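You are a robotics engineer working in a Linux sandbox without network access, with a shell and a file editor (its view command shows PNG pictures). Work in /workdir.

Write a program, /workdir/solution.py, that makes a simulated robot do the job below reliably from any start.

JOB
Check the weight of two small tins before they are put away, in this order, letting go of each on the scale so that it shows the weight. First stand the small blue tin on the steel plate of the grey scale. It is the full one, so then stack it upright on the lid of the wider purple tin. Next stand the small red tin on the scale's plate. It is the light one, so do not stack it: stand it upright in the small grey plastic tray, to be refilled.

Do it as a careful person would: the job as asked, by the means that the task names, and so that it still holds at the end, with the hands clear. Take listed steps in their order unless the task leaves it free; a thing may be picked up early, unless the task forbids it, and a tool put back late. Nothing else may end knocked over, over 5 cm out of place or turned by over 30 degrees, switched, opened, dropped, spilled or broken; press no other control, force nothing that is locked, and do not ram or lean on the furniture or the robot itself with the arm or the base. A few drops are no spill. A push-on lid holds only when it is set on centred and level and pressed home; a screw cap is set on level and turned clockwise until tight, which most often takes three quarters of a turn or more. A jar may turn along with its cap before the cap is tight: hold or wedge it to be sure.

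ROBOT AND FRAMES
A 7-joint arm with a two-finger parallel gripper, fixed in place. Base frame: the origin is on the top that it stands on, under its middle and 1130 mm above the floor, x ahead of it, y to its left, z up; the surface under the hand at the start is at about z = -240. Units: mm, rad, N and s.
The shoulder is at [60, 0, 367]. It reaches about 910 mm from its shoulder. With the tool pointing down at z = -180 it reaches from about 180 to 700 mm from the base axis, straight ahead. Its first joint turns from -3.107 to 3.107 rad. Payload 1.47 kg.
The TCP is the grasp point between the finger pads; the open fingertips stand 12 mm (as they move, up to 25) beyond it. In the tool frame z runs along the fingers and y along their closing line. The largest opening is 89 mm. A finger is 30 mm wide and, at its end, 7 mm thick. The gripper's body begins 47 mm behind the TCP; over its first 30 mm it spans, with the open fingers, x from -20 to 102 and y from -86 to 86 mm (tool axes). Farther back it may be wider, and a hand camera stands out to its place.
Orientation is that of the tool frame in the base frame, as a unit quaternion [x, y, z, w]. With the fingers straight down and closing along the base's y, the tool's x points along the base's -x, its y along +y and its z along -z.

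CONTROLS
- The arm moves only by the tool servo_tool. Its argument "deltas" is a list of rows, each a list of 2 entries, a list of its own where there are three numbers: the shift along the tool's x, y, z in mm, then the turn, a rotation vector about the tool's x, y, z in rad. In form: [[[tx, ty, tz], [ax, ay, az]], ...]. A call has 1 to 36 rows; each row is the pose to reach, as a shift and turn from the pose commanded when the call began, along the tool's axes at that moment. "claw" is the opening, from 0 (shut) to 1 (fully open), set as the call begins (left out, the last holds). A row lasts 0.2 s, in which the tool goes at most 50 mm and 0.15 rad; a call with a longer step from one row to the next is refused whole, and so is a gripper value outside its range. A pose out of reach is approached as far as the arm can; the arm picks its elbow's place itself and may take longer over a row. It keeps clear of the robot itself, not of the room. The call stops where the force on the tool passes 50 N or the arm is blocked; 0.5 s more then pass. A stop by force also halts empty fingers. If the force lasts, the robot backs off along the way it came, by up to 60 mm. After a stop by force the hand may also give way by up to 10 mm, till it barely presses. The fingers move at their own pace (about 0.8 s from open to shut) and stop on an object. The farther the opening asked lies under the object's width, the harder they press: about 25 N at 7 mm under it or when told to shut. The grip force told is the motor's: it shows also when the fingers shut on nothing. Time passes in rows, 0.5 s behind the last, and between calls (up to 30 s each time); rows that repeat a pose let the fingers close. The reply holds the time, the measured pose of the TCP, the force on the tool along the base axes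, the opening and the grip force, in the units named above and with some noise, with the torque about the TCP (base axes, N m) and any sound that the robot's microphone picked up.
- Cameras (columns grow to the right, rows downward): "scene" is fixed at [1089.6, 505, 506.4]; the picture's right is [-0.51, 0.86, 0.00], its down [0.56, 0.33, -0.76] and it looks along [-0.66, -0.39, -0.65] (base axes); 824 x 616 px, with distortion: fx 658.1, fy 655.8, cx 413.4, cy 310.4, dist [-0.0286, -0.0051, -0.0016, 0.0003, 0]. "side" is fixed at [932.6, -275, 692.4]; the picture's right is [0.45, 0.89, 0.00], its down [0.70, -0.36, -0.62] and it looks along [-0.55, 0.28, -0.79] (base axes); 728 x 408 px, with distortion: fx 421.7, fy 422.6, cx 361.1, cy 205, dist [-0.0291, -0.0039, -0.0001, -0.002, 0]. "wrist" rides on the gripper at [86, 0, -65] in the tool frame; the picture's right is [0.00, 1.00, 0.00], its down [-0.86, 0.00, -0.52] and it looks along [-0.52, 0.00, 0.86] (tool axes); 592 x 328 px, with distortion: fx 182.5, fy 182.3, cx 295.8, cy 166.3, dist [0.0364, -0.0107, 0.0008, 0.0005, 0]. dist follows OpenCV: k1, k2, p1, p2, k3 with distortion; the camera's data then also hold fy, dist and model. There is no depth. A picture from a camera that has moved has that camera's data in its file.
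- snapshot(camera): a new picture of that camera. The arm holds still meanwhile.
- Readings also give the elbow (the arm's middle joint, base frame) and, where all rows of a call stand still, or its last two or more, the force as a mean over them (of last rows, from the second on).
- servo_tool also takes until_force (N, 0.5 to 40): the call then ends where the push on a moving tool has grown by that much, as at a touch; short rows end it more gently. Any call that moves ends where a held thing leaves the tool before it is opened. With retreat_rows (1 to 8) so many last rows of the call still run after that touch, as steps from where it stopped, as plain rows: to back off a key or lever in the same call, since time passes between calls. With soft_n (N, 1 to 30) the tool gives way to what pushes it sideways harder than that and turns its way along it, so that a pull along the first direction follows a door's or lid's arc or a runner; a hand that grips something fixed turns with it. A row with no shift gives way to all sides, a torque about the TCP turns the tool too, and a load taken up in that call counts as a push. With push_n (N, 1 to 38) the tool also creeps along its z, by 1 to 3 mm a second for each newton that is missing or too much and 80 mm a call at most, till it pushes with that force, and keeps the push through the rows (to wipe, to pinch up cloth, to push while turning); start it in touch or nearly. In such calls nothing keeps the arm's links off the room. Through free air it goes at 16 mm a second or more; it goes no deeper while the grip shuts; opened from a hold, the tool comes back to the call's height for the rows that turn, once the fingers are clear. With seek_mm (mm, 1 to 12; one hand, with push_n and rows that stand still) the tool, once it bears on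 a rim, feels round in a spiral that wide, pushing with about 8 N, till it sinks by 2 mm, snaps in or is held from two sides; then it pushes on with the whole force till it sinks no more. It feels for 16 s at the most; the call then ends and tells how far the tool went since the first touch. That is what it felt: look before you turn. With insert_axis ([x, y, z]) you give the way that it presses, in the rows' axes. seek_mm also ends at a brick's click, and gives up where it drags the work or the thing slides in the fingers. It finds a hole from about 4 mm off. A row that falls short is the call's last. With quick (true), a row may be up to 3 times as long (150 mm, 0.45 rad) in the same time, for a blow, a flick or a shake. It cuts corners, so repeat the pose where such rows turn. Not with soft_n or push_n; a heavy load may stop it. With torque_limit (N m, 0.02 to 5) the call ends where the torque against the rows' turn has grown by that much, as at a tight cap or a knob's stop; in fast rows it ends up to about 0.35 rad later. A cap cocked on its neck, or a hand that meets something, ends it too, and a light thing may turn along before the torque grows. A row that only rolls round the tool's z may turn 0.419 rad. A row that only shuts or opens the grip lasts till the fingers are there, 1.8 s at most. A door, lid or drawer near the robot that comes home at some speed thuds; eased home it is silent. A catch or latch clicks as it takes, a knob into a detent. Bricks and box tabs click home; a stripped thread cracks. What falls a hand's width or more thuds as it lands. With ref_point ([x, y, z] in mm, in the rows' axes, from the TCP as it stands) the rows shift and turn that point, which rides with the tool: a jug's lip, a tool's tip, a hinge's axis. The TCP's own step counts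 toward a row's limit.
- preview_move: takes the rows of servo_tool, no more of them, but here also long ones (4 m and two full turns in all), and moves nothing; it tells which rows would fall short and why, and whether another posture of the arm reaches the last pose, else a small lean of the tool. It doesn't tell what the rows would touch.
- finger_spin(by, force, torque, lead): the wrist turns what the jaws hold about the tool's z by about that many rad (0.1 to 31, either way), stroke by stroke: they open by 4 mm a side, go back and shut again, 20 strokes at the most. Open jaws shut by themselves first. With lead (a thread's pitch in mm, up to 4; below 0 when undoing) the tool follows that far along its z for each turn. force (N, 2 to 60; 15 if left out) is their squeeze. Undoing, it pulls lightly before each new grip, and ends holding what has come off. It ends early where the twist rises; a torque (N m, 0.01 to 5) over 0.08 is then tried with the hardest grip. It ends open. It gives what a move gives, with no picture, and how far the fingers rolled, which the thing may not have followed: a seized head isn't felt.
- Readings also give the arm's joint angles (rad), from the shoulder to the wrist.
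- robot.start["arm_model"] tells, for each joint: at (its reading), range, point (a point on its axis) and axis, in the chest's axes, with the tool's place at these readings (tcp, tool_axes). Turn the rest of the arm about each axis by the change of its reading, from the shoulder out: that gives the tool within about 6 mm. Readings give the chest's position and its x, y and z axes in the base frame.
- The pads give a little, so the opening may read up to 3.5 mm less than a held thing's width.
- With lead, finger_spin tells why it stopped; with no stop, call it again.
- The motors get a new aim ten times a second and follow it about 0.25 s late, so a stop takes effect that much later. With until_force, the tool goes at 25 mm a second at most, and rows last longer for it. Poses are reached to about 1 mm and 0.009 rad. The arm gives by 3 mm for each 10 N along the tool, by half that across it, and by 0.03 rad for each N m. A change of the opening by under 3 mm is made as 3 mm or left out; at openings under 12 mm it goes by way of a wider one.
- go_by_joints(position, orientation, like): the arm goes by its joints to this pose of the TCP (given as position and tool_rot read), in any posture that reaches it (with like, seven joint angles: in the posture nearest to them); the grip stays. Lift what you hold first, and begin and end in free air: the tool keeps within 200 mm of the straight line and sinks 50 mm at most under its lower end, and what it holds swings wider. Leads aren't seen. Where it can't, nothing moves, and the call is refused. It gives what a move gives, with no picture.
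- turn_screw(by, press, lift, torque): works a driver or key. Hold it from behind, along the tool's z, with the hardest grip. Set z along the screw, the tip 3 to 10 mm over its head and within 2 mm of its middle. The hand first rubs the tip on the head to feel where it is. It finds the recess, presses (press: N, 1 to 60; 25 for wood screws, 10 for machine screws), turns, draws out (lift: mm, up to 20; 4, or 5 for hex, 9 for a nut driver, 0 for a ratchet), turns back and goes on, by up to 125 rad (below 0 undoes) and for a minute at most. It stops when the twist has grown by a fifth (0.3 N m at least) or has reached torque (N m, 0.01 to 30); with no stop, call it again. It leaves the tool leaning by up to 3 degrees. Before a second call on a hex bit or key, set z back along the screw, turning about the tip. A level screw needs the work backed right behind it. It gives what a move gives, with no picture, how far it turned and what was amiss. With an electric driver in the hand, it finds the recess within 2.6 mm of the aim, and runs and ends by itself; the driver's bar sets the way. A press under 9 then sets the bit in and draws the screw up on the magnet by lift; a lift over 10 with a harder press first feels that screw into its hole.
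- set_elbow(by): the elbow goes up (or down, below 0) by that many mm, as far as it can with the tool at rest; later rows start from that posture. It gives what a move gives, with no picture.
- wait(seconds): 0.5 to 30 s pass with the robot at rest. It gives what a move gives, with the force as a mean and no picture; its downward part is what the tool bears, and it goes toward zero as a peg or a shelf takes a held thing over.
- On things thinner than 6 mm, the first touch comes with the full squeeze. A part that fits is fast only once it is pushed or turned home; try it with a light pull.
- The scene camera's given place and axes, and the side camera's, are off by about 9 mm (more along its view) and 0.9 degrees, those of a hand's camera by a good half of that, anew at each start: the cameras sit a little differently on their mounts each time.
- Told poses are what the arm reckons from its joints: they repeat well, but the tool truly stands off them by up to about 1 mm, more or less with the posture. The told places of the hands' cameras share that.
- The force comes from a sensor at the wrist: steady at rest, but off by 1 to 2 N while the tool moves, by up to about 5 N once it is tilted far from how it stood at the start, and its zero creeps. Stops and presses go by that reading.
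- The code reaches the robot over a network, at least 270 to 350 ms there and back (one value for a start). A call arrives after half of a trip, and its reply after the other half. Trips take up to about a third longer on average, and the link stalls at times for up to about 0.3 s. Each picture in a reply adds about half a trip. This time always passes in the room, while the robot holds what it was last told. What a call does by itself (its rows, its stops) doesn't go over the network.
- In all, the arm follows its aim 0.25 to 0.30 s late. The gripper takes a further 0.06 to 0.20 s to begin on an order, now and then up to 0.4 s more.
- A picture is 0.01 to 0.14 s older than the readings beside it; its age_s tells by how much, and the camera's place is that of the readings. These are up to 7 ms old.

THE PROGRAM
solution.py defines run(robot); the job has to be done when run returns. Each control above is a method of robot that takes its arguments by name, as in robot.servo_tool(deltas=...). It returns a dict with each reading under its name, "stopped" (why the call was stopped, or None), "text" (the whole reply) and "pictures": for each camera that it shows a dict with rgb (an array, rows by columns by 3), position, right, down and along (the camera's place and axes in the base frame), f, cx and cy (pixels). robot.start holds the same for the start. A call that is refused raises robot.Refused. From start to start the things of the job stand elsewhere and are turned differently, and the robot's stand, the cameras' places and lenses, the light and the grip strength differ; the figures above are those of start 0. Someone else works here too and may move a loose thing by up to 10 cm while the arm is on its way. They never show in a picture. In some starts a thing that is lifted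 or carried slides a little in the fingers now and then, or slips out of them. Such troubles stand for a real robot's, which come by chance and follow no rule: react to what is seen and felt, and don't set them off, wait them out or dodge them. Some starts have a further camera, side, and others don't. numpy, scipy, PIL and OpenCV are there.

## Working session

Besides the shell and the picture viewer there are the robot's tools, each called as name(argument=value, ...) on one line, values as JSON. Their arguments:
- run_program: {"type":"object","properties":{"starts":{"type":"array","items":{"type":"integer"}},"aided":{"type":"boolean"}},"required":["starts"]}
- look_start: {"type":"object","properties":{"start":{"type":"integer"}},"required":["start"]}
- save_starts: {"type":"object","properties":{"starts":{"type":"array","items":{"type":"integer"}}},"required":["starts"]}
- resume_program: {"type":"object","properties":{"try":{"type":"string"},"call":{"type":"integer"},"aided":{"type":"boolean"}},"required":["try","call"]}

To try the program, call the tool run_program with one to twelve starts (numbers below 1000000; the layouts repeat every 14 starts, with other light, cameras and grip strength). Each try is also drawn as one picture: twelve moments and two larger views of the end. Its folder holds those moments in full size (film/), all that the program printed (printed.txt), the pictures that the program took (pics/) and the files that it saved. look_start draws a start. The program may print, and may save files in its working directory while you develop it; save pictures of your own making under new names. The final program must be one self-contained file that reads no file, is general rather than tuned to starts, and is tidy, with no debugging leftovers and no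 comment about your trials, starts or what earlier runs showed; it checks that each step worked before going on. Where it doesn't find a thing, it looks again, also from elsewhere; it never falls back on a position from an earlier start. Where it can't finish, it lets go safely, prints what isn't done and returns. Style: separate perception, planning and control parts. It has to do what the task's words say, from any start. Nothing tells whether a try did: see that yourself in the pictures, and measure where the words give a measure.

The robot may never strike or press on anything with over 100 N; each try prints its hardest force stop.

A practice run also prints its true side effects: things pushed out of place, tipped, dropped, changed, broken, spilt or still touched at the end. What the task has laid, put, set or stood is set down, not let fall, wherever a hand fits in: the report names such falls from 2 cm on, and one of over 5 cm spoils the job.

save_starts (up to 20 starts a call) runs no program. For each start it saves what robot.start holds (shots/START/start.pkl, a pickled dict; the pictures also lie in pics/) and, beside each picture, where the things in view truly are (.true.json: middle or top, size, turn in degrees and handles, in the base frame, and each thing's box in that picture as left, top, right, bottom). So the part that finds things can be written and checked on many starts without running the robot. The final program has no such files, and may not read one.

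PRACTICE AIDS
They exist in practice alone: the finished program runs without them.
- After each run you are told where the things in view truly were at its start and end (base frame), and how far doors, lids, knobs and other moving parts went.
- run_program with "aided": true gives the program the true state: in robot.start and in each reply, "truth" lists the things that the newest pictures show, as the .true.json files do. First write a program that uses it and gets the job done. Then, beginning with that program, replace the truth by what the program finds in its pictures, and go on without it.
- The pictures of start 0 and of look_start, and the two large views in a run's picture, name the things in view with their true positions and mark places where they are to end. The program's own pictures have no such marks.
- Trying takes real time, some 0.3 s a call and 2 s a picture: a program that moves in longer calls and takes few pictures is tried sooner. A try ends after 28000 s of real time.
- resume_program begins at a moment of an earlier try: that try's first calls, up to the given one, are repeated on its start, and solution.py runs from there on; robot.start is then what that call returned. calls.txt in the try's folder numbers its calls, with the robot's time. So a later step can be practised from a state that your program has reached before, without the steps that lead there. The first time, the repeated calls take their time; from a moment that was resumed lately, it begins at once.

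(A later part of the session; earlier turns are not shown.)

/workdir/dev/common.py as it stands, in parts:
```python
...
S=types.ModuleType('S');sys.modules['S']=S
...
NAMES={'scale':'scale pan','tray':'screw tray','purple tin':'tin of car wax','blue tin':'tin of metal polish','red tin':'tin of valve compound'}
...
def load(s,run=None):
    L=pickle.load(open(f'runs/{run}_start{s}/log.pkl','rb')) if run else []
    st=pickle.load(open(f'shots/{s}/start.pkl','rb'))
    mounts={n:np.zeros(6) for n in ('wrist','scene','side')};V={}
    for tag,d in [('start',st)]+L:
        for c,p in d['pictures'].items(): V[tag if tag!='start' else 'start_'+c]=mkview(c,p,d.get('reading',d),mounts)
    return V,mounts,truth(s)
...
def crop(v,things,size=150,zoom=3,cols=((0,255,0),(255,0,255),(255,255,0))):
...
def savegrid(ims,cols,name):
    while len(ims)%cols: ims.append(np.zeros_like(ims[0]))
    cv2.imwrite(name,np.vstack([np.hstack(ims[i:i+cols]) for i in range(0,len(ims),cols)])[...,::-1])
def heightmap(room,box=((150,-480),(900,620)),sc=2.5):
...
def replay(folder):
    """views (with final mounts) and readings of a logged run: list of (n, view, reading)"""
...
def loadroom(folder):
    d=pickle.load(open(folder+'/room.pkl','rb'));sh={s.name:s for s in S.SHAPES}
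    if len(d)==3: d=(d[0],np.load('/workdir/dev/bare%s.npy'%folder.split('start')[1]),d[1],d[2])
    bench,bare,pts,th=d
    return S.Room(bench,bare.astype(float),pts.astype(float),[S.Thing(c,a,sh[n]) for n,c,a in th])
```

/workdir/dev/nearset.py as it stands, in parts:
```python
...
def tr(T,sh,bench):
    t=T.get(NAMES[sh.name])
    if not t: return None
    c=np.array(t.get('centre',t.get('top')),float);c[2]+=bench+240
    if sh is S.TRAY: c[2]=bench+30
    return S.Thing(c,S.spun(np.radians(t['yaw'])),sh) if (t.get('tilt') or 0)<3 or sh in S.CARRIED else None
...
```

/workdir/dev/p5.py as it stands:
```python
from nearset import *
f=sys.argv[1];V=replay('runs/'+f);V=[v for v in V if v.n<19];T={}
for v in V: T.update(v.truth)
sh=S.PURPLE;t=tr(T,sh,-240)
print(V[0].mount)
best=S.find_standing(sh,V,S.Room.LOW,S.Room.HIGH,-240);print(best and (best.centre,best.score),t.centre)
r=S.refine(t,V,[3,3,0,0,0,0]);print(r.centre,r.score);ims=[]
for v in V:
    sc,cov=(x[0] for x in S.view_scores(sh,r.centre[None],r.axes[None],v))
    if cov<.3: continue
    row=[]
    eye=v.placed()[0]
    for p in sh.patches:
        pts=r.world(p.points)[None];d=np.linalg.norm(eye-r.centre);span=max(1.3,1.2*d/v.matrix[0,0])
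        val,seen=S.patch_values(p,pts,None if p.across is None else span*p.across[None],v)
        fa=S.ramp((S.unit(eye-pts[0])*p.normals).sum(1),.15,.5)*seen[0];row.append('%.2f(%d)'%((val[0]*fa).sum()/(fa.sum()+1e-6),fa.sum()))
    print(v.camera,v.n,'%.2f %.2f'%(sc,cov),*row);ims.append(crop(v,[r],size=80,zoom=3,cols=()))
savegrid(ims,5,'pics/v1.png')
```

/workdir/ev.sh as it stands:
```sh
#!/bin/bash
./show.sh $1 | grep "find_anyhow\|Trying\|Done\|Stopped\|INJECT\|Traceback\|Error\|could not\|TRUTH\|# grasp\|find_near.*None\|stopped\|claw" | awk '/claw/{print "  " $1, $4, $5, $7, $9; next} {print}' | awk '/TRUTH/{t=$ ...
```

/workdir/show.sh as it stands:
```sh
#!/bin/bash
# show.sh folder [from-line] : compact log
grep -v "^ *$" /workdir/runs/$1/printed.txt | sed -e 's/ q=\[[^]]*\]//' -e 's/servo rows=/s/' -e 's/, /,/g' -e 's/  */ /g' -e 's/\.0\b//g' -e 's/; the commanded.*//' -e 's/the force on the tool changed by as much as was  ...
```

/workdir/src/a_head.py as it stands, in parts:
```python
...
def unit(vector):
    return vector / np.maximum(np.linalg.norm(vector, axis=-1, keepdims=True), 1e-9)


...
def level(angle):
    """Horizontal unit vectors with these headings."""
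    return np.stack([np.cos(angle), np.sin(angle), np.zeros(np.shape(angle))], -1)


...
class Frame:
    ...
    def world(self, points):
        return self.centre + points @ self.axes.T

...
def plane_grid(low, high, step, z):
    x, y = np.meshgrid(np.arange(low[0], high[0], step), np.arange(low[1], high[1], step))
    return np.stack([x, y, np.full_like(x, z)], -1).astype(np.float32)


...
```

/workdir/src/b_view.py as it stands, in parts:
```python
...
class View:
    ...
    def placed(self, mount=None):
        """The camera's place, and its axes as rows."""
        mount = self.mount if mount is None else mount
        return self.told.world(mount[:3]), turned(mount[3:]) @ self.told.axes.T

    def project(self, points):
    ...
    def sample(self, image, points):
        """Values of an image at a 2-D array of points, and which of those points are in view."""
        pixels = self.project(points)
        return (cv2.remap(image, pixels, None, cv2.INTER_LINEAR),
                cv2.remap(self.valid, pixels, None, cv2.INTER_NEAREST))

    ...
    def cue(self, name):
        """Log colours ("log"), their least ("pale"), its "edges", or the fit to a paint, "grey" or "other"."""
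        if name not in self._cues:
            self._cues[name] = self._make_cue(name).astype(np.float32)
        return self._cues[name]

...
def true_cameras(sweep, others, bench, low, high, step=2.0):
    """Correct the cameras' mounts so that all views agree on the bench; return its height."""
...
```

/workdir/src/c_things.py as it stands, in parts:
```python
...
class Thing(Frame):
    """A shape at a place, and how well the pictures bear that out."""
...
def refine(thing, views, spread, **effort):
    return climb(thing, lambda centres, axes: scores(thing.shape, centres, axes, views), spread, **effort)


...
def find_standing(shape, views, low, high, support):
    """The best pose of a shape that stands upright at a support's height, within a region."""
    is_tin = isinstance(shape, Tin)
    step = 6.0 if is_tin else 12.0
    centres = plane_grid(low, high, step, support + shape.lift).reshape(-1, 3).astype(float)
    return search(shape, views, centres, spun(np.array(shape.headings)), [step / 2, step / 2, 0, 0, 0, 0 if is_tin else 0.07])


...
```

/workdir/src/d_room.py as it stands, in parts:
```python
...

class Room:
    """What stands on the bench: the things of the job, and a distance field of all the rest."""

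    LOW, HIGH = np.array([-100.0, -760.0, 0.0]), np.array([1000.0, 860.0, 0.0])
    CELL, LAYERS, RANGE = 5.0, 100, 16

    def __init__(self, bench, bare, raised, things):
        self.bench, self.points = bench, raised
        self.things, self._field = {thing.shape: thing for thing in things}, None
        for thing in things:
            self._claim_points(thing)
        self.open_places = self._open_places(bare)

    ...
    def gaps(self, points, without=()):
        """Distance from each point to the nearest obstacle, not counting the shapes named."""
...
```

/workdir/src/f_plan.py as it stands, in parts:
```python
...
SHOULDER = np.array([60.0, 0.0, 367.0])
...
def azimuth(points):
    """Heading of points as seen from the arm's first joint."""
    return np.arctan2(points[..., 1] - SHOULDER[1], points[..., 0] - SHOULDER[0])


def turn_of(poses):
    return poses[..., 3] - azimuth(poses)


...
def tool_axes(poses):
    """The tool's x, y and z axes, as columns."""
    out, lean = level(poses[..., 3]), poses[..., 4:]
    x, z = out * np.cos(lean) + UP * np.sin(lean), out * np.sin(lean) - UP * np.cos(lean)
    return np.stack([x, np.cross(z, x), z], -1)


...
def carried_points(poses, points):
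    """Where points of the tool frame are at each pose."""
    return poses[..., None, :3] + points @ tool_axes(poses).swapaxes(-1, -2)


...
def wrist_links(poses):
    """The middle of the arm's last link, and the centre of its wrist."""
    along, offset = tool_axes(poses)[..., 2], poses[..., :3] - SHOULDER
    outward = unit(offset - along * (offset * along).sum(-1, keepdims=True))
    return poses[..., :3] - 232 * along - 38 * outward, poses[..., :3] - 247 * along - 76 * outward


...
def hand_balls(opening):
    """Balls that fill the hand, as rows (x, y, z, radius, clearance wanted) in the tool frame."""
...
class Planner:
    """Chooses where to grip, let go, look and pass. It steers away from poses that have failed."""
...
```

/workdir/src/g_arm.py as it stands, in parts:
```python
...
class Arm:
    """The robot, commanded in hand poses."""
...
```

```bash
cd /workdir && ./ev.sh 009_start2 | cut -c1-120| tail -62; echo ------; ./ev.sh 009_start12 | cut -c1-120 | head -60
```

```text
 TRUTH blue ((533,314,-203),90) -135
Trying again: a move was stopped: the held thing left the tool (injected).
 find_anyhow blue tin c=[ 530.3 318.5 -202.5] ax=[-0.7 0.71 0.01] s=0.81
 grasp [ 529.5 319.3 -198.6] turn 100 lean -16 bench
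 find_near None
 find_anyhow blue tin c=[ 530.6 317.3 -202. ] ax=[-0.71 0.7 -0.01] s=0.80
 grasp [ 529.8 318. -198.5] turn 101 lean -16 bench
 TRUTH blue ((530,320,-136),25) 132
 75 s24 {'until_force': 4} t=215.9 p=[528.3,318.1,-191.6] F=[0.2,-0.2,0.3] op=72.8/28.2 stopped in row 16: TOUCH
 TRUTH blue ((512,304,-210),0) 142
 grasp [ 530. 320. -203.8] turn 0 lean 0 scale
 grasp [ 510.8 304.2 -204. ] turn 0 lean 0 scale
 grasp [ 511.3 304.2 -204. ] turn 0 lean 0 scale
 TRUTH blue ((655,192,-140),0) 126
 90 s13 {'until_force': 4} t=250.3 p=[654.8,192.1,-158.6] F=[-0.4,0.3,-0.9] op=73.2/27.8 stopped in row 11: TOUCH
Done: the blue tin was stood on the scale.
 grasp [ 654.8 192.5 -158. ] turn 0 lean 0 purple tin
 grasp [ 654.7 192.2 -158. ] turn 0 lean 0 purple tin
 TRUTH blue ((502,135,-136),0) 124
 INJECT drop at [ 501. 135. -225.] gap 0
 TRUTH blue ((515,149,-181),44) 123
 TRUTH blue ((525,143,-181),39) 119
Trying again: a move was stopped: the held thing left the tool (injected).
 find_anyhow blue tin c=[ 524.5 143.5 -180.3] ax=[0.37 0.52 0.77] s=0.79
 grasp [ 524.5 143.5 -173.2] turn 37 lean 0 purple tin
 grasp [ 523.6 144.1 -173.2] turn 32 lean 0 purple tin
 TRUTH blue ((523,143,-130),39) 118
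 125 s11 t=317.1 p=[349.4,76.9,-117.1] F=[0.4,0.1,-2.2] op=74/27.7 stopped in row 11: the arm was blocked (hand on somet
 TRUTH blue ((353,78,-124),4) 82
Trying again: a move was stopped in row 11: the arm was blocked (hand on something outside)
 TRUTH blue ((340,74,-84),2) 80
Trying again: the arm fell short of a pose.
 TRUTH blue ((471,19,-143),3) 66
 132 s24 {'until_force': 4} t=330.3 p=[468.4,18.2,-136.5] F=[0.4,-0.2,-2.2] op=74/28.1 stopped in row 4: the arm was blo
Trying again: the blue tin did not come to rest where it should.
 134 s6 t=334.1 p=[466.8,-40.4,-120.9] F=[0.5,-0.5,-2.5] op=74/27.7 stopped in row 6: the arm was blocked (hand on somet
 TRUTH blue ((471,-41,-127),1) 58
Trying again: a move was stopped in row 6: the arm was blocked (hand on something outside)
 136 s5 t=337.6 p=[467.8,-40.3,-119.6] F=[0.3,-0.2,-2.6] op=74/27.9 stopped in row 5: the arm was blocked (hand on somet
Trying again: a move was stopped in row 5: the arm was blocked (hand on something outside)
 138 s5 t=341.1 p=[466.8,-41.4,-119.7] F=[0.3,-0.3,-2.4] op=74/27.7 stopped in row 5: the arm was blocked (hand on somet
Trying again: a move was stopped in row 5: the arm was blocked (hand on something outside)
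 140 s5 t=344.6 p=[467.6,-42.1,-119.2] F=[0.5,-0.2,-2.6] op=74/27.6 stopped in row 5: the arm was blocked (hand on somet
 TRUTH blue ((471,-43,-126),1) 58
Trying again: a move was stopped in row 5: the arm was blocked (hand on something outside)
 142 s5 t=348.1 p=[467.3,-40,-118.8] F=[0.5,-0.3,-2.4] op=74/28 stopped in row 5: the arm was blocked (hand on something
 TRUTH blue ((471,-41,-125),1) 58
Trying again: a move was stopped in row 5: the arm was blocked (hand on something outside)
 144 s5 t=351.6 p=[467,-40.7,-119.2] F=[0.4,-0.3,-2.4] op=74/27.8 stopped in row 5: the arm was blocked (hand on somethi
Trying again: a move was stopped in row 5: the arm was blocked (hand on something outside)
 146 s5 t=355.1 p=[468.3,-40.3,-118.5] F=[0.5,-0.2,-2.3] op=74/28.1 stopped in row 5: the arm was blocked (hand on somet
Trying again: a move was stopped in row 5: the arm was blocked (hand on something outside)
 148 s5 t=359.5 p=[468.1,-40.6,-106.6] F=[0.3,-0.4,-2.5] op=74/28.1 stopped in row 5: the arm was blocked
Trying again: a move was stopped in row 5: the arm was blocked
 150 s5 t=364 p=[469,-40.8,-107.7] F=[0.5,-0.5,-2.4] op=74/27.6 stopped in row 5: the arm was blocked (hand on something
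 TRUTH blue ((473,-42,-114),1) 58
Trying again: a move was stopped in row 5: the arm was blocked (hand on something outside)
Stopped: 14 attempts did not stand the blue tin on the purple tin.
 151 s4 t=366.6 p=[466.8,-39.1,-107] F=[0.5,-0.3,-2.6] op=74/27.8 stopped in row 4: the arm was blocked (hand on somethi
 TRUTH blue ((471,-40,-113),0) 58
 152 s29 {'until_force': 4} t=368.5 p=[468.1,-39.5,-117.6] F=[0,-0.4,-2.3] op=74/27.9 stopped in row 6: the arm was bloc
 TRUTH blue ((472,-40,-124),1) 58
------
 TRUTH tray ((637,-197,-236),None) -75
 grasp [ 506. 296.8 -202.7] turn 0 lean 0 scale
 grasp [ 507. 296.4 -202.7] turn 0 lean 0 scale
 33 s5 t=116 p=[507,295.5,-136.5] F=[-0.5,0.3,-0.2] op=54/0 stopped in row 5: the held thing left the tool
 TRUTH blue ((517,302,-210),0) -66
Trying again: a move was stopped in row 5: the held thing left the tool
 find_anyhow blue tin c=[ 516. 300.9 -208.7] s=0.75
 grasp [ 516. 300.9 -202.7] turn 0 lean 0 scale
 grasp [ 516.4 300.9 -202.7] turn 0 lean 0 scale
 TRUTH blue ((577,253,-138),0) -73
 INJECT drop at [ 575. 253. -224.] gap 2
 TRUTH blue ((573,255,-166),9) -76
 TRUTH blue ((576,249,-165),10) -77
Trying again: a move was stopped: the held thing left the tool (injected).
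 TRUTH blue ((650,188,-143),1) -85
 62 s13 {'until_force': 4} t=173.4 p=[652.4,189.7,-131.8] F=[-0.6,0.2,-1.1] op=72.5/22 stopped in row 9: TOUCH
 TRUTH blue ((651,188,-165),0) -85
Done: the blue tin was stood on the scale.
 grasp [ 650.5 188.1 -156.7] turn 0 lean 0 purple tin
 grasp [ 650.4 187.9 -156.7] turn 0 lean 0 purple tin
 TRUTH blue ((353,42,-140),0) -95
 INJECT drop at [ 353. 42. -224.] gap -0
 TRUTH blue ((296,111,-203),90) 72
 TRUTH blue ((296,109,-204),90) 72
Trying again: a move was stopped: the held thing left the tool (injected).
 find_anyhow blue tin c=[ 292.6 110.4 -201.2] ax=[-0.95 0.32 0.02] s=0.78
 grasp [ 292.6 110.4 -201.2] turn 46 lean 0 bench
 grasp [ 291.8 107.3 -201.2] turn 47 lean 0 bench
 TRUTH blue ((470,-44,-139),90) -86
 96 s24 {'until_force': 4} t=250 p=[469.2,-40.1,-200.8] F=[0,-0.1,-1.8] op=60.1/21.5 stopped in row 16: TOUCH
 grasp [ 477.2 -39.5 -187.2] turn 10 lean -26 bench
 grasp [ 475.3 -43. -196.2] turn 8 lean -26 bench
 107 s13 t=278.1 p=[492.7,-41.2,-126.4] F=[-0.1,0.2,-2.1] op=74.3/21.2 stopped in row 12: the arm was blocked (forearm o
 TRUTH blue ((496,-42,-136),31) -169
Trying again: a move was stopped in row 12: the arm was blocked (forearm on something outside)
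 109 s6 t=281.5 p=[496.4,-40.5,-82.9] F=[0.1,-0.7,-2] op=74.3/21.6 stopped in row 5: the arm was blocked (forearm on som
 TRUTH blue ((501,-41,-92),20) -171
Trying again: a move was stopped in row 5: the arm was blocked (forearm on something outside)
 111 s6 t=284.9 p=[494.1,-39.2,-67] F=[0.5,-0.1,-1.8] op=74.3/21.8 stopped in row 5: the arm was blocked (forearm on som
 TRUTH blue ((500,-40,-76),16) -172
Trying again: a move was stopped in row 5: the arm was blocked (forearm on something outside)
 TRUTH blue ((499,-41,-36),15) -172
 113 s7 t=288.6 p=[495.2,-38.8,-67.1] F=[0.1,-0.2,-1.9] op=74.3/21.5 stopped in row 6: the arm was blocked (forearm on s
 TRUTH blue ((501,-40,-76),16) -172
Trying again: a move was stopped in row 6: the arm was blocked (forearm on something outside)
 115 s7 t=292.1 p=[495.4,-39.7,-67.2] F=[-0.5,-0.3,-1.8] op=74.3/22.1 stopped in row 6: the arm was blocked (forearm on 
Trying again: a move was stopped in row 6: the arm was blocked (forearm on something outside)
 117 s7 t=295.7 p=[495.8,-39.8,-67.3] F=[-0.3,0.1,-1.7] op=74.3/21.9 stopped in row 6: the arm was blocked (forearm on s
Trying again: a move was stopped in row 6: the arm was blocked (forearm on something outside)
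 119 s7 t=299.9 p=[494.9,-40.7,-55.7] F=[-0.1,-0.3,-1.9] op=74.3/21.6 stopped in row 6: the arm was blocked (forearm on 
 TRUTH blue ((501,-42,-64),16) -172
Trying again: a move was stopped in row 6: the arm was blocked (forearm on something outside)
 121 s7 t=304.2 p=[494.8,-39.7,-67.5] F=[-0.2,-0.3,-2.1] op=74.3/21.9 stopped in row 6: the arm was blocked (forearm on 
Trying again: a move was stopped in row 6: the arm was blocked (forearm on something outside)
 TRUTH blue ((500,-40,-36),16) -172
 123 s7 t=307.7 p=[494.8,-40,-67.8] F=[-0.1,-0.5,-1.7] op=74.3/21.8 stopped in row 6: the arm was blocked (forearm on so
Trying again: a move was stopped in row 6: the arm was blocked (forearm on something outside)
 125 s7 t=311.3 p=[496.2,-40,-66.6] F=[-0.4,-0.5,-1.8] op=74.3/21.9 stopped in row 6: the arm was blocked (forearm on so
 TRUTH blue ((502,-41,-75),15) -172
Trying again: a move was stopped in row 6: the arm was blocked (forearm on something outside)
```

```bash
cd /workdir && cat dev/nearset.py | head -40; cat > dev/p6.py <<'E'
from nearset import *
f=sys.argv[1];V=replay('runs/'+f);V=[v for v in V if v.n<19];T={}
for v in V: T.update(v.truth)
M={v.camera:v.mount for v in V};print(M)
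for m in M.values(): m[:]=0
sw=[v for v in V if v.n>0];ot=[v for v in V if v.n==0]
b=S.true_cameras(sw,ot,-240.,S.Room.LOW,S.Room.HIGH);print(b,M)
for sh in S.SHAPES:
    t=tr(T,sh,-240);x=S.find_standing(sh,V,S.Room.LOW,S.Room.HIGH,b);print(sh.name,x.centre-t.centre,'%.3f'%x.score)
b=S.true_cameras(sw,ot,b,S.Room.LOW,S.Room.HIGH);print(b,M)
for sh in S.SHAPES:
    t=tr(T,sh,-240);x=S.find_standing(sh,V,S.Room.LOW,S.Room.HIGH,b);print(sh.name,x.centre-t.centre,'%.3f'%x.score)
E
python dev/p6.py 009_start5; nproc
```

```text
from common import *
# for every close view: partial-view score, coverage and fit error of the targets, tins masked by truth
def tr(T,sh,bench):
    t=T.get(NAMES[sh.name])
    if not t: return None
    c=np.array(t.get('centre',t.get('top')),float);c[2]+=bench+240
    if sh is S.TRAY: c[2]=bench+30
    return S.Thing(c,S.spun(np.radians(t['yaw'])),sh) if (t.get('tilt') or 0)<3 or sh in S.CARRIED else None
def cases(f):
    bench=pickle.load(open(f'runs/{f}/room.pkl','rb'))[0]
    lines=open(f'runs/{f}/printed.txt').read().split('\n');n=None;want={}
    for l in lines:
        if ' snap wrist' in l: n=int(l.split()[0])
        if '# find_near' in l:
            for sh in (S.SCALE,S.TRAY,S.PURPLE):
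                if sh.name in l or ('None' in l and sh is S.SCALE): want.setdefault(n,set()).add(sh)
    for v in replay('runs/'+f):
        if v.camera=='wrist' and v.n in want:
            for sh in want[v.n]:
                t=tr(v.truth,sh,bench)
                if t is None: continue
                tins=[x for x in (tr(v.truth,c,bench) for c in S.CARRIED) if x and (S.flat_distance(x.centre,t.centre)<60 or np.linalg.norm(x.centre-v.hand.centre)<45)]
                yield f,v.n,t,S.without_things(v,tins),bench,v.reading['grasp_force']>10
if __name__=='__main__':
  for f in sys.argv[1:]:
    row=[]
    for f,n,t,v,bench,held in cases(f):
        if f.endswith('3') and n>60: continue
        sc,cov=(x[0] for x in S.view_scores(t.shape,t.centre[None],t.axes[None],v))
        fit=S.climb(t,lambda c,a:S.view_scores(t.shape,c,a,v)[0],[3,3,0,0,0,.03])
        offs=[S.climb(S.Thing(t.centre+30*o,t.axes,t.shape),lambda c,a:S.view_scores(t.shape,c,a,v)[0],[3,3,0,0,0,.03]).score for o in S.ring(4)]
        row.append('%s%s%d %.2f c%.2f fit %.2f %s off %.2f'%(t.shape.name[:4],'*' if held else ' ',n,sc,cov,fit.score,(fit.centre-t.centre)[:2].round(0),max(offs)))
    print(f);print('\n'.join('  '+' | '.join(row[i:i+3]) for i in range(0,len(row),3)))
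{'scene': array([ -0.88,   1.32, -21.83,   0.  ,   0.01,   0.01]), 'wrist': array([ 0.59, -1.97,  1.81,  0.  , -0.  ,  0.01]), 'side': array([-1.31,  2.62,  6.92,  0.  , -0.  ,  0.01])}
-244.97972097040744 {'scene': array([ -0.8 ,   1.33, -21.76,   0.  ,   0.01,   0.01]), 'wrist': array([ 0.68, -1.95,  1.87,  0.  , -0.  ,  0.01]), 'side': array([-1.37,  2.91,  7.14,  0.  , -0.  ,  0.01])}
scale [ 1.3   1.62 -4.98] 0.892
tray [ 2.48 -0.25 -4.98] 0.830
purple tin [ 1.9   0.54 -4.98] 0.416
blue tin [ 0.06  1.79 -4.98] 0.604
red tin [ 1.12  3.72 -4.98] 0.648
-245.3290977266367 {'scene': array([ -0.71,   1.44, -21.57,   0.  ,   0.01,   0.01]), 'wrist': array([ 0.74, -2.03,  2.15,  0.  , -0.  ,  0.01]), 'side': array([-1.29,  2.92,  7.27,  0.  , -0.  ,  0.01])}
scale [ 0.91  1.56 -5.33] 0.892
tray [ 2.4  -0.25 -5.33] 0.830
purple tin [ 1.86  0.52 -5.33] 0.416
blue tin [ 0.09  1.92 -5.33] 0.604
red tin [ 1.01  3.83 -5.33] 0.648
2
```

```bash
cd /workdir && sed -i 's/^sh=S.PURPLE;t=tr(T,sh,-240)/b=float(sys.argv[2]);sh=S.PURPLE;t=tr(T,sh,b)/; s/S.Room.HIGH,-240)/S.Room.HIGH,b)/' dev/p5.py && python dev/p5.py 009_start5 -245
```

```text
[ -0.88   1.32 -21.83   0.     0.01   0.01]
(array([ 404.97,   50.56, -220.  ]), 0.41600743405224383) [ 403.   50. -220.]
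[ 404.85   50.53 -220.  ] 0.4158896630766976
scene 0 0.46 1.00 0.00(8) 0.93(8) 0.06(8) 0.66(8) 1.00(32) 0.55(40) 0.19(80)
side 0 0.36 1.00 0.03(10) 0.98(10) 0.18(10) 0.47(8) 1.00(32) 0.62(40) 0.18(80)
wrist 6 0.31 1.00 0.07(11) 0.97(11) 0.26(11) 0.43(8) 1.00(32) 0.51(40) 0.07(80)
wrist 8 0.35 1.00 0.37(3) 0.98(3) 0.52(3) 0.51(8) 0.99(22) 0.58(26) 0.06(53)
wrist 10 0.38 1.00 0.00(7) 1.00(7) 0.06(7) 0.53(8) 1.00(32) 0.54(40) 0.12(80)
wrist 12 0.34 1.00 0.05(10) 0.96(10) 0.15(10) 0.52(8) 0.99(32) 0.49(40) 0.07(80)
wrist 14 0.39 1.00 0.00(7) 0.99(7) 0.07(7) 0.53(8) 0.95(32) 0.44(40) 0.10(80)
wrist 16 0.28 1.00 0.00(10) 0.67(10) 0.07(10) 0.15(8) 0.79(32) 0.53(40) 0.08(80)
wrist 18 0.34 1.00 0.00(11) 0.92(11) 0.13(11) 0.62(8) 0.96(32) 0.53(40) 0.08(80)
```

View /workdir/pics/v1.png

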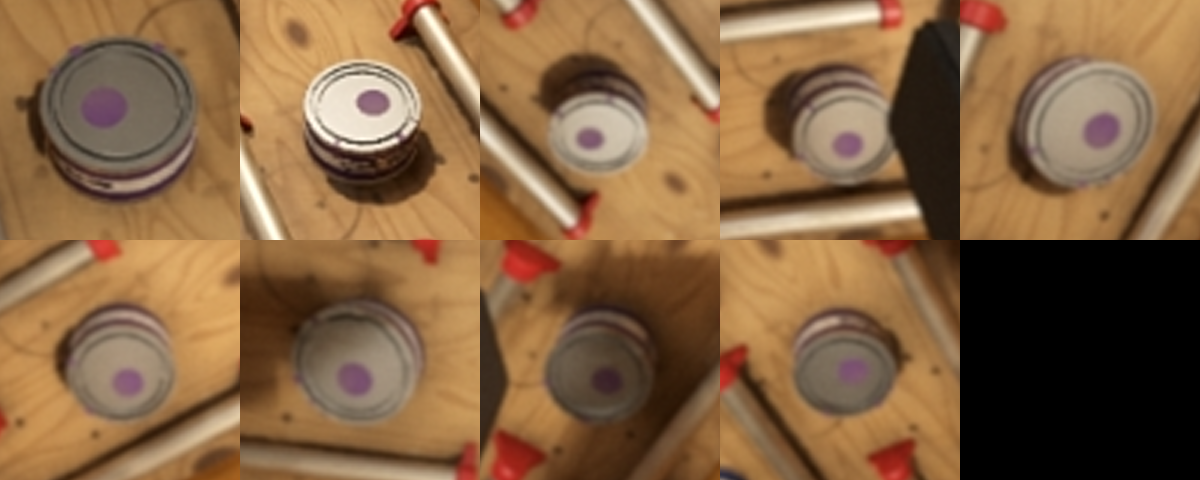

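```bash
cd /workdir && cat > dev/p7.py <<'E'
from nearset import *
f=sys.argv[1];V=replay('runs/'+f);V=[v for v in V if v.n<19];T={}
for v in V: T.update(v.truth)
b=float(sys.argv[2]);sh=S.PURPLE;t=tr(T,sh,b)
r=S.refine(t,V,[3,3,0,0,0,0]);ims=[]
for v in V:
    if (v.camera,v.n) not in (('scene',0),('side',0),('wrist',6),('wrist',12),('wrist',18),('wrist',14)): continue
    z=6;size=64 if v.camera!='scene' else 64
    im=crop(v,[r],size=size,zoom=z,cols=());o=np.round(v.project(r.centre)).astype(int)-size//2
    eye=v.placed()[0];p=sh.patches[0];w=r.world(p.points);fa=(S.unit(eye-w)*p.normals).sum(1)>.3
    for q in v.project(w[fa]):
        cv2.circle(im,tuple(np.round((q-o)*z+2.5).astype(int).tolist()),2,(0,255,0),-1)
    print(v.camera,v.n,[tuple(v.rgb[int(round(q[1])),int(round(q[0]))].tolist()) for q in v.project(w[fa])][::2])
    ims.append(im)
savegrid(ims,3,'pics/v1.png')
E
python dev/p7.py 009_start5 -245
```

```text
scene 0 [(112, 101, 86), (107, 96, 81), (112, 98, 83), (106, 96, 83), (75, 66, 56)]
side 0 [(237, 221, 207), (239, 227, 210), (148, 121, 102), (205, 195, 179), (229, 215, 196)]
wrist 6 [(131, 99, 111), (206, 194, 173), (149, 118, 89), (142, 129, 109), (146, 133, 114), (200, 175, 146)]
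wrist 12 [(161, 134, 121), (147, 128, 104), (143, 108, 114), (129, 109, 87), (165, 135, 101), (124, 110, 92)]
wrist 14 [(141, 126, 108), (157, 137, 114), (122, 109, 93), (145, 126, 103), (129, 117, 100)]
wrist 18 [(122, 106, 90), (114, 100, 84), (86, 64, 45), (105, 93, 78), (101, 85, 68)]
```

View /workdir/pics/v1.png

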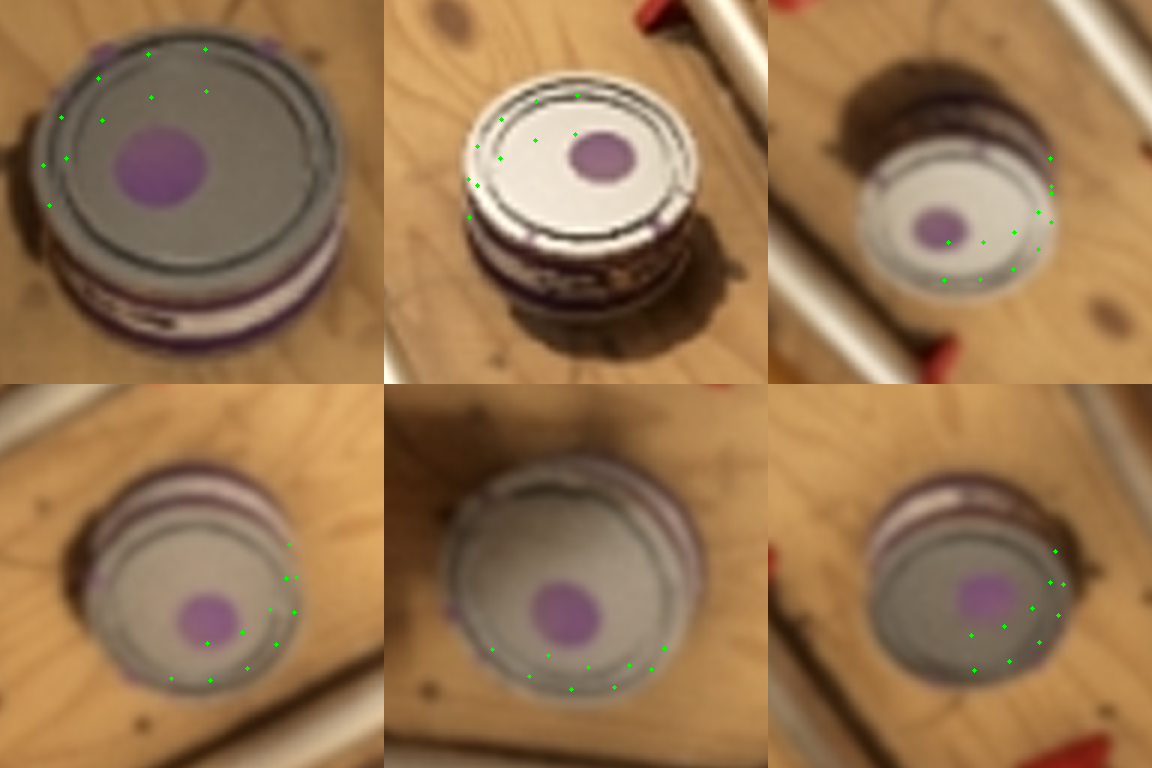

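```bash
cd /workdir && sed -i 's/^r=S.refine(t,V/t.axes=np.eye(3);r=S.refine(t,V/' dev/p5.py dev/p7.py && python dev/p5.py 009_start5 -245 && python dev/p7.py 009_start5 -245
```

```text
[ -0.88   1.32 -21.83   0.     0.01   0.01]
(array([ 404.97,   50.56, -220.  ]), 0.41600743405224383) [ 403.   50. -220.]
[ 404.85   50.53 -220.  ] 0.4158896630766976
scene 0 0.46 1.00 0.04(6) 0.90(6) 0.62(6) 0.66(8) 1.00(32) 0.63(40) 0.25(80)
side 0 0.36 1.00 0.00(9) 0.45(9) 0.64(9) 0.47(8) 1.00(32) 0.68(40) 0.22(80)
wrist 6 0.31 1.00 0.00(9) 0.57(9) 0.37(9) 0.43(8) 1.00(32) 0.59(40) 0.11(80)
wrist 8 0.35 1.00 0.00(8) 0.85(8) 0.56(8) 0.51(8) 0.99(22) 0.65(26) 0.09(53)
wrist 10 0.38 1.00 0.00(3) 0.96(3) 0.28(3) 0.53(8) 1.00(32) 0.59(40) 0.15(80)
wrist 12 0.34 1.00 0.00(7) 0.97(7) 0.54(7) 0.52(8) 0.99(32) 0.55(40) 0.11(80)
wrist 14 0.39 1.00 0.00(2) 0.98(2) 0.28(2) 0.53(8) 0.95(32) 0.50(40) 0.13(80)
wrist 16 0.28 1.00 0.00(8) 0.67(8) 0.58(8) 0.15(8) 0.79(32) 0.60(40) 0.11(80)
wrist 18 0.34 1.00 0.00(8) 0.79(8) 0.53(8) 0.62(8) 0.96(32) 0.59(40) 0.12(80)
scene 0 [(55, 29, 23), (64, 36, 42), (79, 50, 41), (82, 54, 53)]
side 0 [(45, 20, 15), (34, 15, 11), (38, 16, 6), (52, 25, 21), (68, 38, 23)]
wrist 6 [(87, 60, 42), (45, 26, 21), (44, 24, 12), (85, 64, 52), (81, 60, 48)]
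wrist 12 [(99, 66, 57), (88, 60, 41), (120, 89, 80), (95, 72, 60)]
wrist 14 [(119, 93, 80)]
wrist 18 [(85, 55, 34), (94, 66, 58), (126, 96, 80), (100, 70, 54), (128, 99, 85)]
```

View /workdir/pics/v1.png

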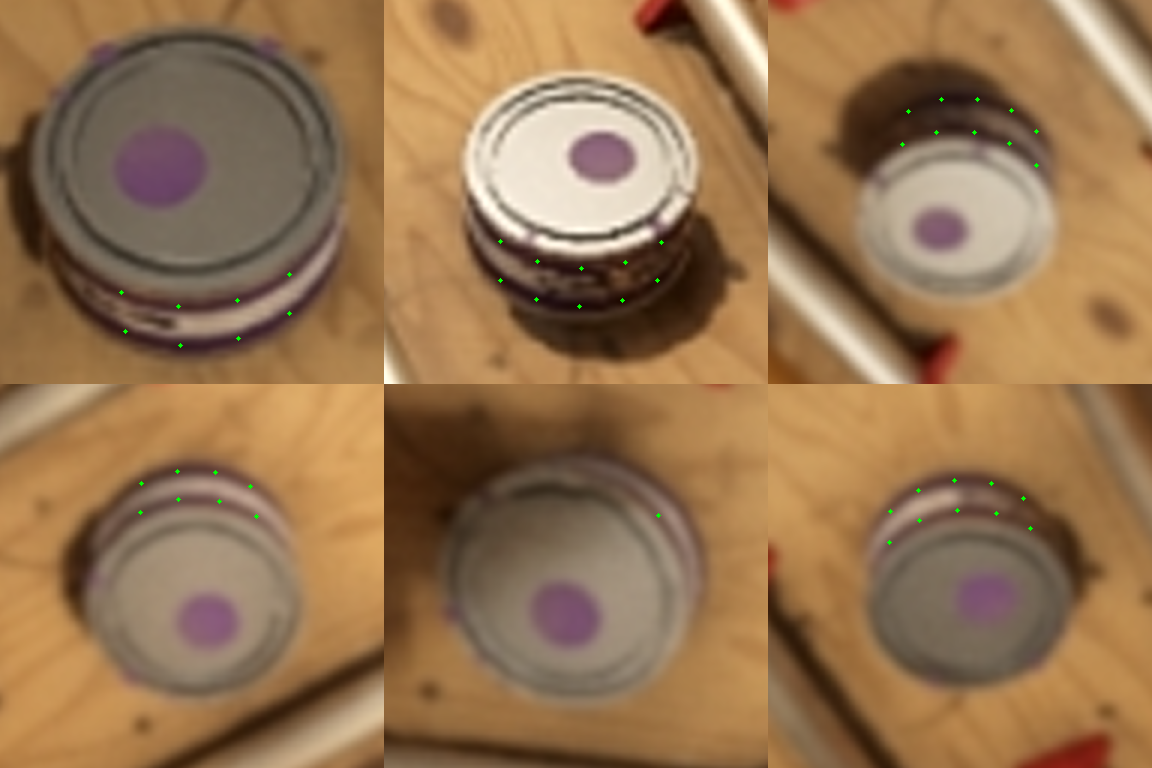

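```bash
cd /workdir && cat > dev/f1.py <<'E'
from common import *
# crops round the true place of a tin in chosen views
ims=[]
for a in sys.argv[1:]:
    f,name,ns=a.split(':');lo,hi=map(int,ns.split('-'));T={}
    for v in replay('runs/'+f):
        T.update(v.truth)
        if lo<=v.n<=hi:
            t=T[NAMES[name+' tin']];th=S.Thing(np.array(t['centre'],float),np.eye(3),S.RED)
            q=v.project(th.centre)
            if not(0<q[0]<v.rgb.shape[1] and 0<q[1]<v.rgb.shape[0]): continue
            d=np.linalg.norm(v.placed()[0]-th.centre);size=int(125*v.matrix[0,0]/d)
            im=cv2.resize(crop(v,[th],size=size,zoom=4,cols=()),(200,200));cv2.putText(im,f'{v.camera[:2]}{v.n} t{t.get("tilt")}',(3,12),0,.45,(0,255,0),1);ims.append(im)
savegrid(ims,6,'pics/v1.png')
E
python dev/f1.py 009_start10:red:180-252
```

```text
(no output)
```

View /workdir/pics/v1.png

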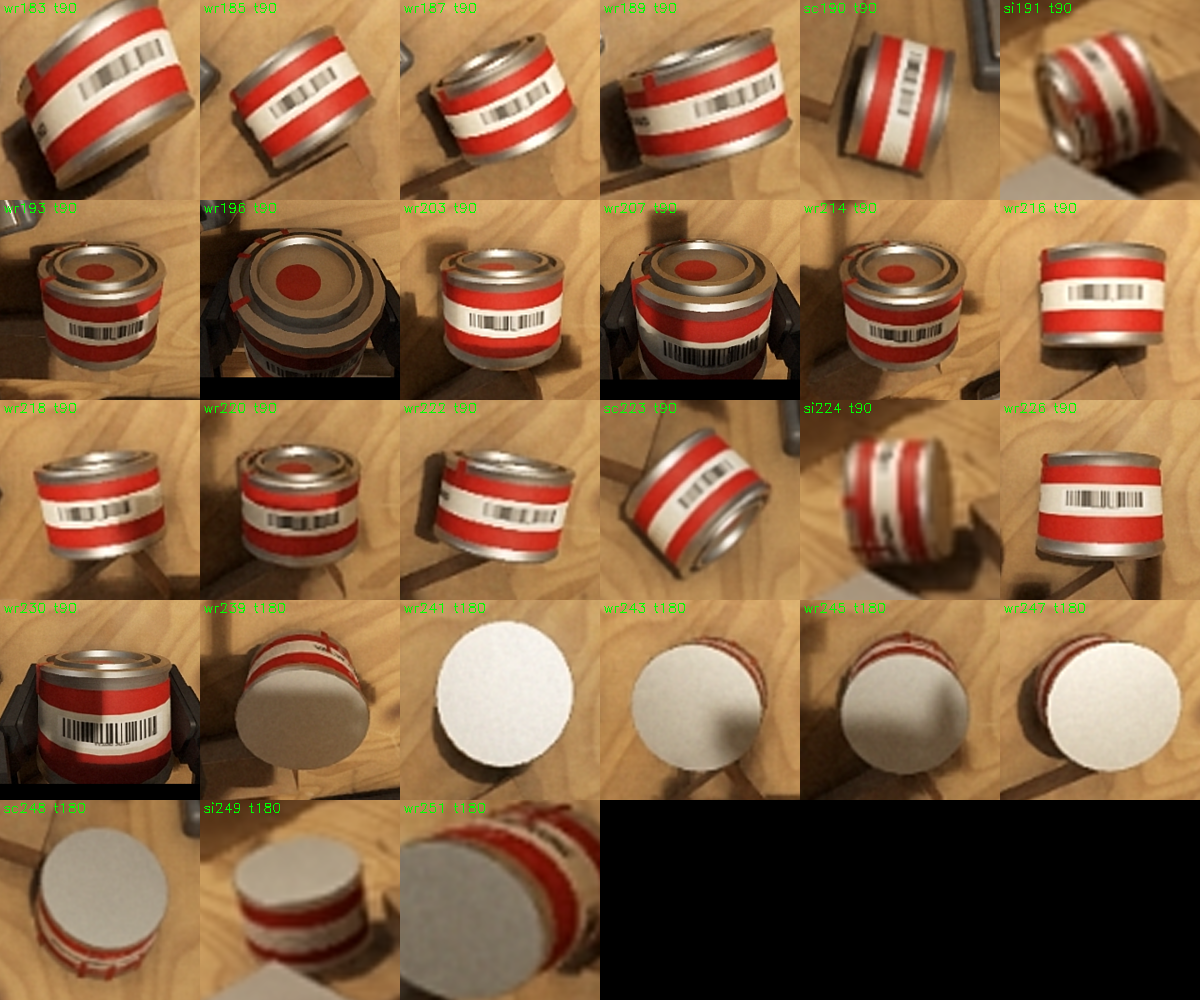

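```bash
cd /workdir && cat > dev/b1.py <<'E'
from common import *
ims=[]
lo,hi=np.array([-100,-560.]),np.array([640,560.])
for f in sys.argv[1:]:
    V=[v for v in replay('runs/'+f) if v.n<27]
    g=S.plane_grid(lo,hi,2.5,0.)
    acc=0;cnt=0;gx=0;gy=0;w=0
    for v in V:
        im,seen=v.sample(v.cue('log'),g);seen=cv2.erode(seen,np.ones((5,5),np.uint8)).astype(np.float32)
        if v.camera=='scene': sc=im*seen[...,None]
        acc=acc+im*seen[...,None];cnt=cnt+seen
    mean=acc/(cnt[...,None]+1e-6)
    room=loadroom('runs/'+f);d=pickle.load(open(f'runs/{f}/room.pkl','rb'));bare=d[1]
    B=np.zeros(mean.shape,np.uint8)
    for pts,col in ((bare,(90,90,90)),(d[2][d[2][:,2]<-30],(0,160,255)),(d[2][d[2][:,2]>=-30],(255,60,0))):
        c=((pts[:,:2]-lo)/2.5).astype(int);ok=(c>=0).all(1)&(c[:,0]<B.shape[1])&(c[:,1]<B.shape[0]);B[c[ok,1],c[ok,0]]=col
    for t in room.things.values():
        o=(t.world(t.shape.outline)[:,:2]-lo)/2.5;cv2.polylines(B,[cv2.convexHull(np.round(o).astype(np.int32))],True,(255,255,255),1)
    for x in (np.uint8(np.clip(np.exp(sc)-10,0,255)),np.uint8(np.clip(np.exp(mean)-10,0,255)),B): ims.append(x.transpose(1,0,2)[::-1,::-1].copy())
savegrid(ims,3,'pics/v1.png')
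E
python dev/b1.py 009_start3 009_start12 009_start10
```

```text
(no output)
```

View /workdir/pics/v1.png

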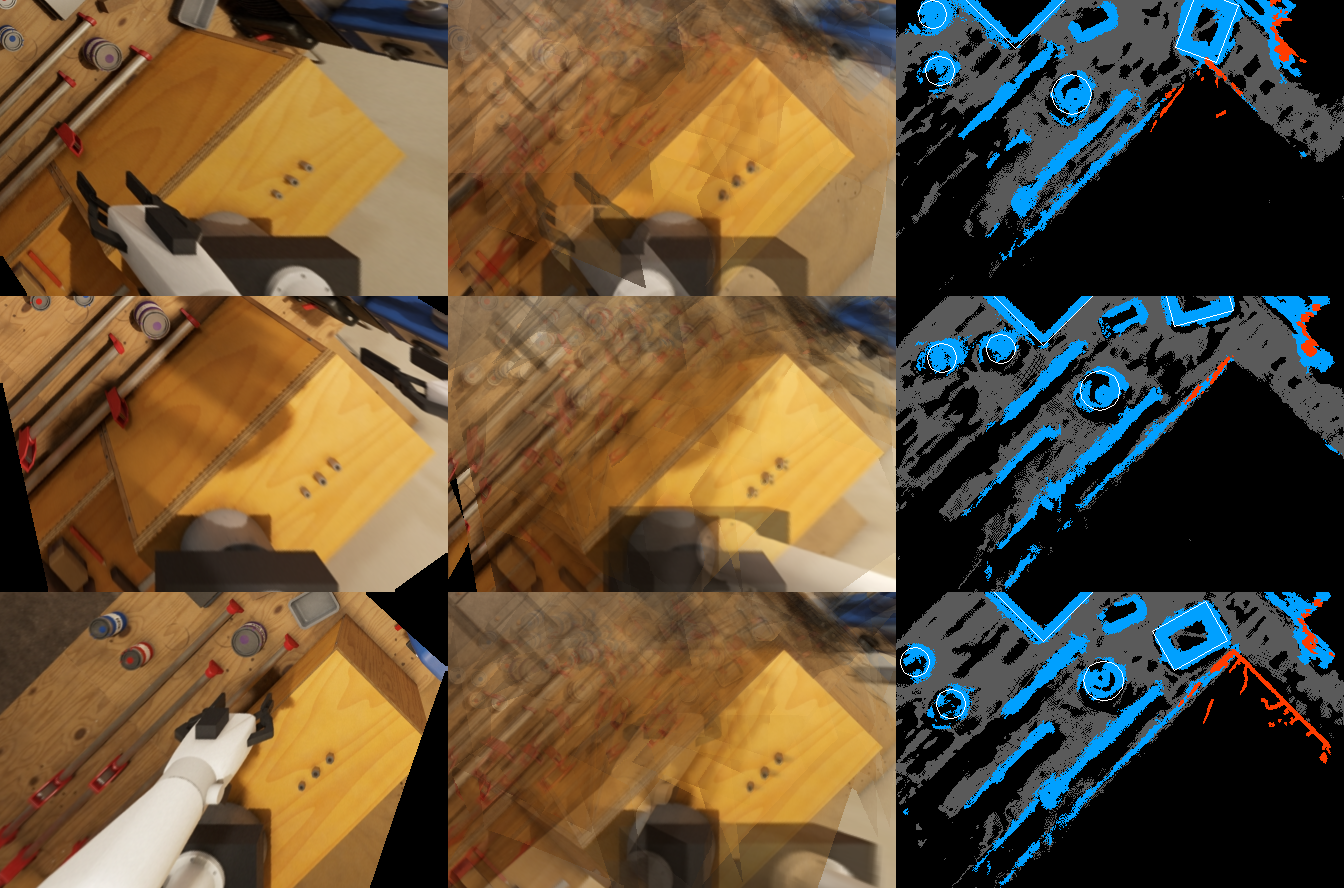

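```bash
cd /workdir && cp -r src src_009 && python - <<'E'
import re
def sub(f,a,b,n=1):
    s=open(f).read();assert s.count(a)>=1,(f,a);s=s.replace(a,b) if n==0 else s.replace(a,b,n);open(f,'w').write(s)
f='src/d_room.py'
sub(f,'''class Room:
''','''def stand_points(bare, low, high, step):
    """Points all over the top of the robot's stand: the largest square-cornered wedge in which no bench shows."""
    edges = np.arange(-400, 800, step)
    sizes = np.outer(*2 * [(edges[1:] + 100) * (edges[1:] > 0)])
    wedges = []
    for heading in np.radians(np.arange(0, 90, 1.0)):
        sides = level(np.array([heading, heading - np.pi / 2])).T
        seen = np.histogram2d(*(bare @ sides).T, (edges, edges))[0] > 1
        empty = sizes * (seen.cumsum(0).cumsum(1) < 6)
        wedges.append((empty.max(), sides, edges[list(np.unravel_index(empty.argmax(), empty.shape))]))
    _, sides, corner = max(wedges, key=lambda wedge: wedge[0])
    top = plane_grid(low, high, step, 0).reshape(-1, 3)
    return top[(top @ sides < corner).all(1)]


class Room:
''')
sub(f,"self.bench, self.points = bench, raised\n","self.bench, self.points = bench, np.r_[raised, stand_points(bare, self.LOW, self.HIGH, self.CELL)]\n")
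f='src/f_plan.py'
sub(f,'''    along, offset = tool_axes(poses)[..., 2], poses[..., :3] - SHOULDER
    outward = unit(offset - along * (offset * along).sum(-1, keepdims=True))
''','''    along, outward = tool_axes(poses)[..., 2], level(azimuth(poses))
    outward = unit(outward - along * (outward * along).sum(-1, keepdims=True))
''')
E
cat > dev/b2.py <<'E'
from common import *
import re
def fk(model,q):
    # joint points in the base frame
    J=model['joints'] if 'joints' in model else None
    return model
log,_=pickle.load(open('runs/009_start3/log.pkl','rb'));print(log[0][2]['arm_model'])
ims=[]
for f in sys.argv[1:]:
    t=time.time();room=loadroom('runs/'+f);dt=time.time()-t;plan=S.Planner(room)
    ims.append(heightmap(room,((-100,-560),(900,740)),4).copy())
    log,_=pickle.load(open(f'runs/{f}/log.pkl','rb'));seen=[]
    for n,(name,k,r) in enumerate(log):
        if 'tool_rot' not in r or n<25: continue
        a=S.Arm(types.SimpleNamespace(start=r));p=a.pose
        st=r.get('stopped') or ''
        balls=S.hand_balls(74);c=np.r_[S.carried_points(p,balls[:,:3]),np.stack(S.wrist_links(p))];rad=np.r_[balls[:,3],42,52]
        g=room.gaps(c,S.SHAPES)-rad;rear=c[:,2]>p[2]+60
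        if ('blocked' in st or '50 N' in st or g[rear].min()<8) and not any(np.abs(p-x).max()<6 for x in seen):
            seen.append(p);print(f,n,p[:3].round(),'turn %.0f lean %.0f'%(np.degrees(S.turn_of(p)),np.degrees(p[4])),'hand %.0f link %.0f wrist %.0f'%(g[:-2][rear[:-2]].min(),g[-2],g[-1]),st[18:70])
print(dt);savegrid(ims,4,'pics/v1.png')
E
python dev/b2.py 009_start{1,2,3,4,10,12} 008_start{0,6,7,8,9,11}
```

```text
{'at': [0.91089, 0.35378, 0.09477, 2.2623, -0.0651, 0.52779, -2.08514], 'range': [[-3.05433, 3.05433], [-2.02458, 2.05949], [-3.05433, 3.05433], [-0.05236, 3.15905], [-3.05433, 3.05433], [-1.65806, 3.10669], [-3.05433, 3.05433]], 'point': [[60.0, 0.0, 0.0], [60.0, 0.0, 0.0], [122.2, 80.2, 274.9], [148.3, 122.0, 256.8], [270.5, 327.8, -0.1], [270.5, 327.8, -0.1], [307.9, 394.0, -97.1]], 'axis': [[0.0, 0.0, 1.0], [-0.7901, 0.613, 0.0], [0.2124, 0.2737, 0.9381], [-0.841, 0.5401, 0.0328], [0.2479, 0.4385, -0.8638], [-0.8705, 0.4922, 0.0], [0.0, 0.0001, -1.0]], 'slides': [False, False, False, False, False, False, False], 'tcp': [307.9, 394.0, -246.9], 'tool_axes': [[-1.0, 0.0003, 0.0], [0.0003, 1.0, 0.0001], [0.0, 0.0001, -1.0]]}
009_start1 200 [ 616. -106. -196.] turn -9 lean 49 hand 38 link 38 wrist 28  the arm was blocked (hand on something outside); th
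009_start2 125 [ 349.   77. -117.] turn 4 lean 35 hand 38 link 23 wrist -10  the arm was blocked (hand on something outside); th
009_start2 132 [ 468.   18. -136.] turn 0 lean 37 hand 38 link 38 wrist 28 the arm was blocked (hand on something outside); the
009_start2 134 [ 467.  -40. -121.] turn 0 lean 40 hand 38 link 38 wrist 6 the arm was blocked (hand on something outside); the
009_start2 148 [ 468.  -41. -107.] turn 0 lean 40 hand 38 link 38 wrist 12 the arm was blocked; the commanded pose is now the m
009_start3 112 [ 381.  116. -119.] turn 2 lean 35 hand 38 link 16 wrist -11 the force on the tool passed its limit at 50 N (the 
009_start3 114 [360. 106. -79.] turn 1 lean 44 hand 23 link 19 wrist -7 
009_start3 118 [ 494.   19. -109.] turn -0 lean 43 hand 38 link 20 wrist -21  the force on the tool passed its limit at 50 N (the
009_start3 120 [495.  20. -98.] turn -0 lean 43 hand 38 link 28 wrist -12 the arm was blocked (hand on something outside); the
009_start4 92 [ 463.  134. -159.] turn 0 lean 28 hand 38 link 38 wrist 28 the arm was blocked; the commanded pose is now the m
009_start12 107 [ 493.  -41. -126.] turn 2 lean 33 hand 38 link 38 wrist 28  the arm was blocked (forearm on something outside);
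009_start12 109 [496. -40. -83.] turn 0 lean 45 hand 38 link 38 wrist 20 the arm was blocked (forearm on something outside); 
009_start12 111 [494. -39. -67.] turn 0 lean 49 hand 38 link 38 wrist 14 the arm was blocked (forearm on something outside); 
009_start12 119 [495. -41. -56.] turn 0 lean 49 hand 38 link 38 wrist 21 the arm was blocked (forearm on something outside); 
1.296924114227295
```

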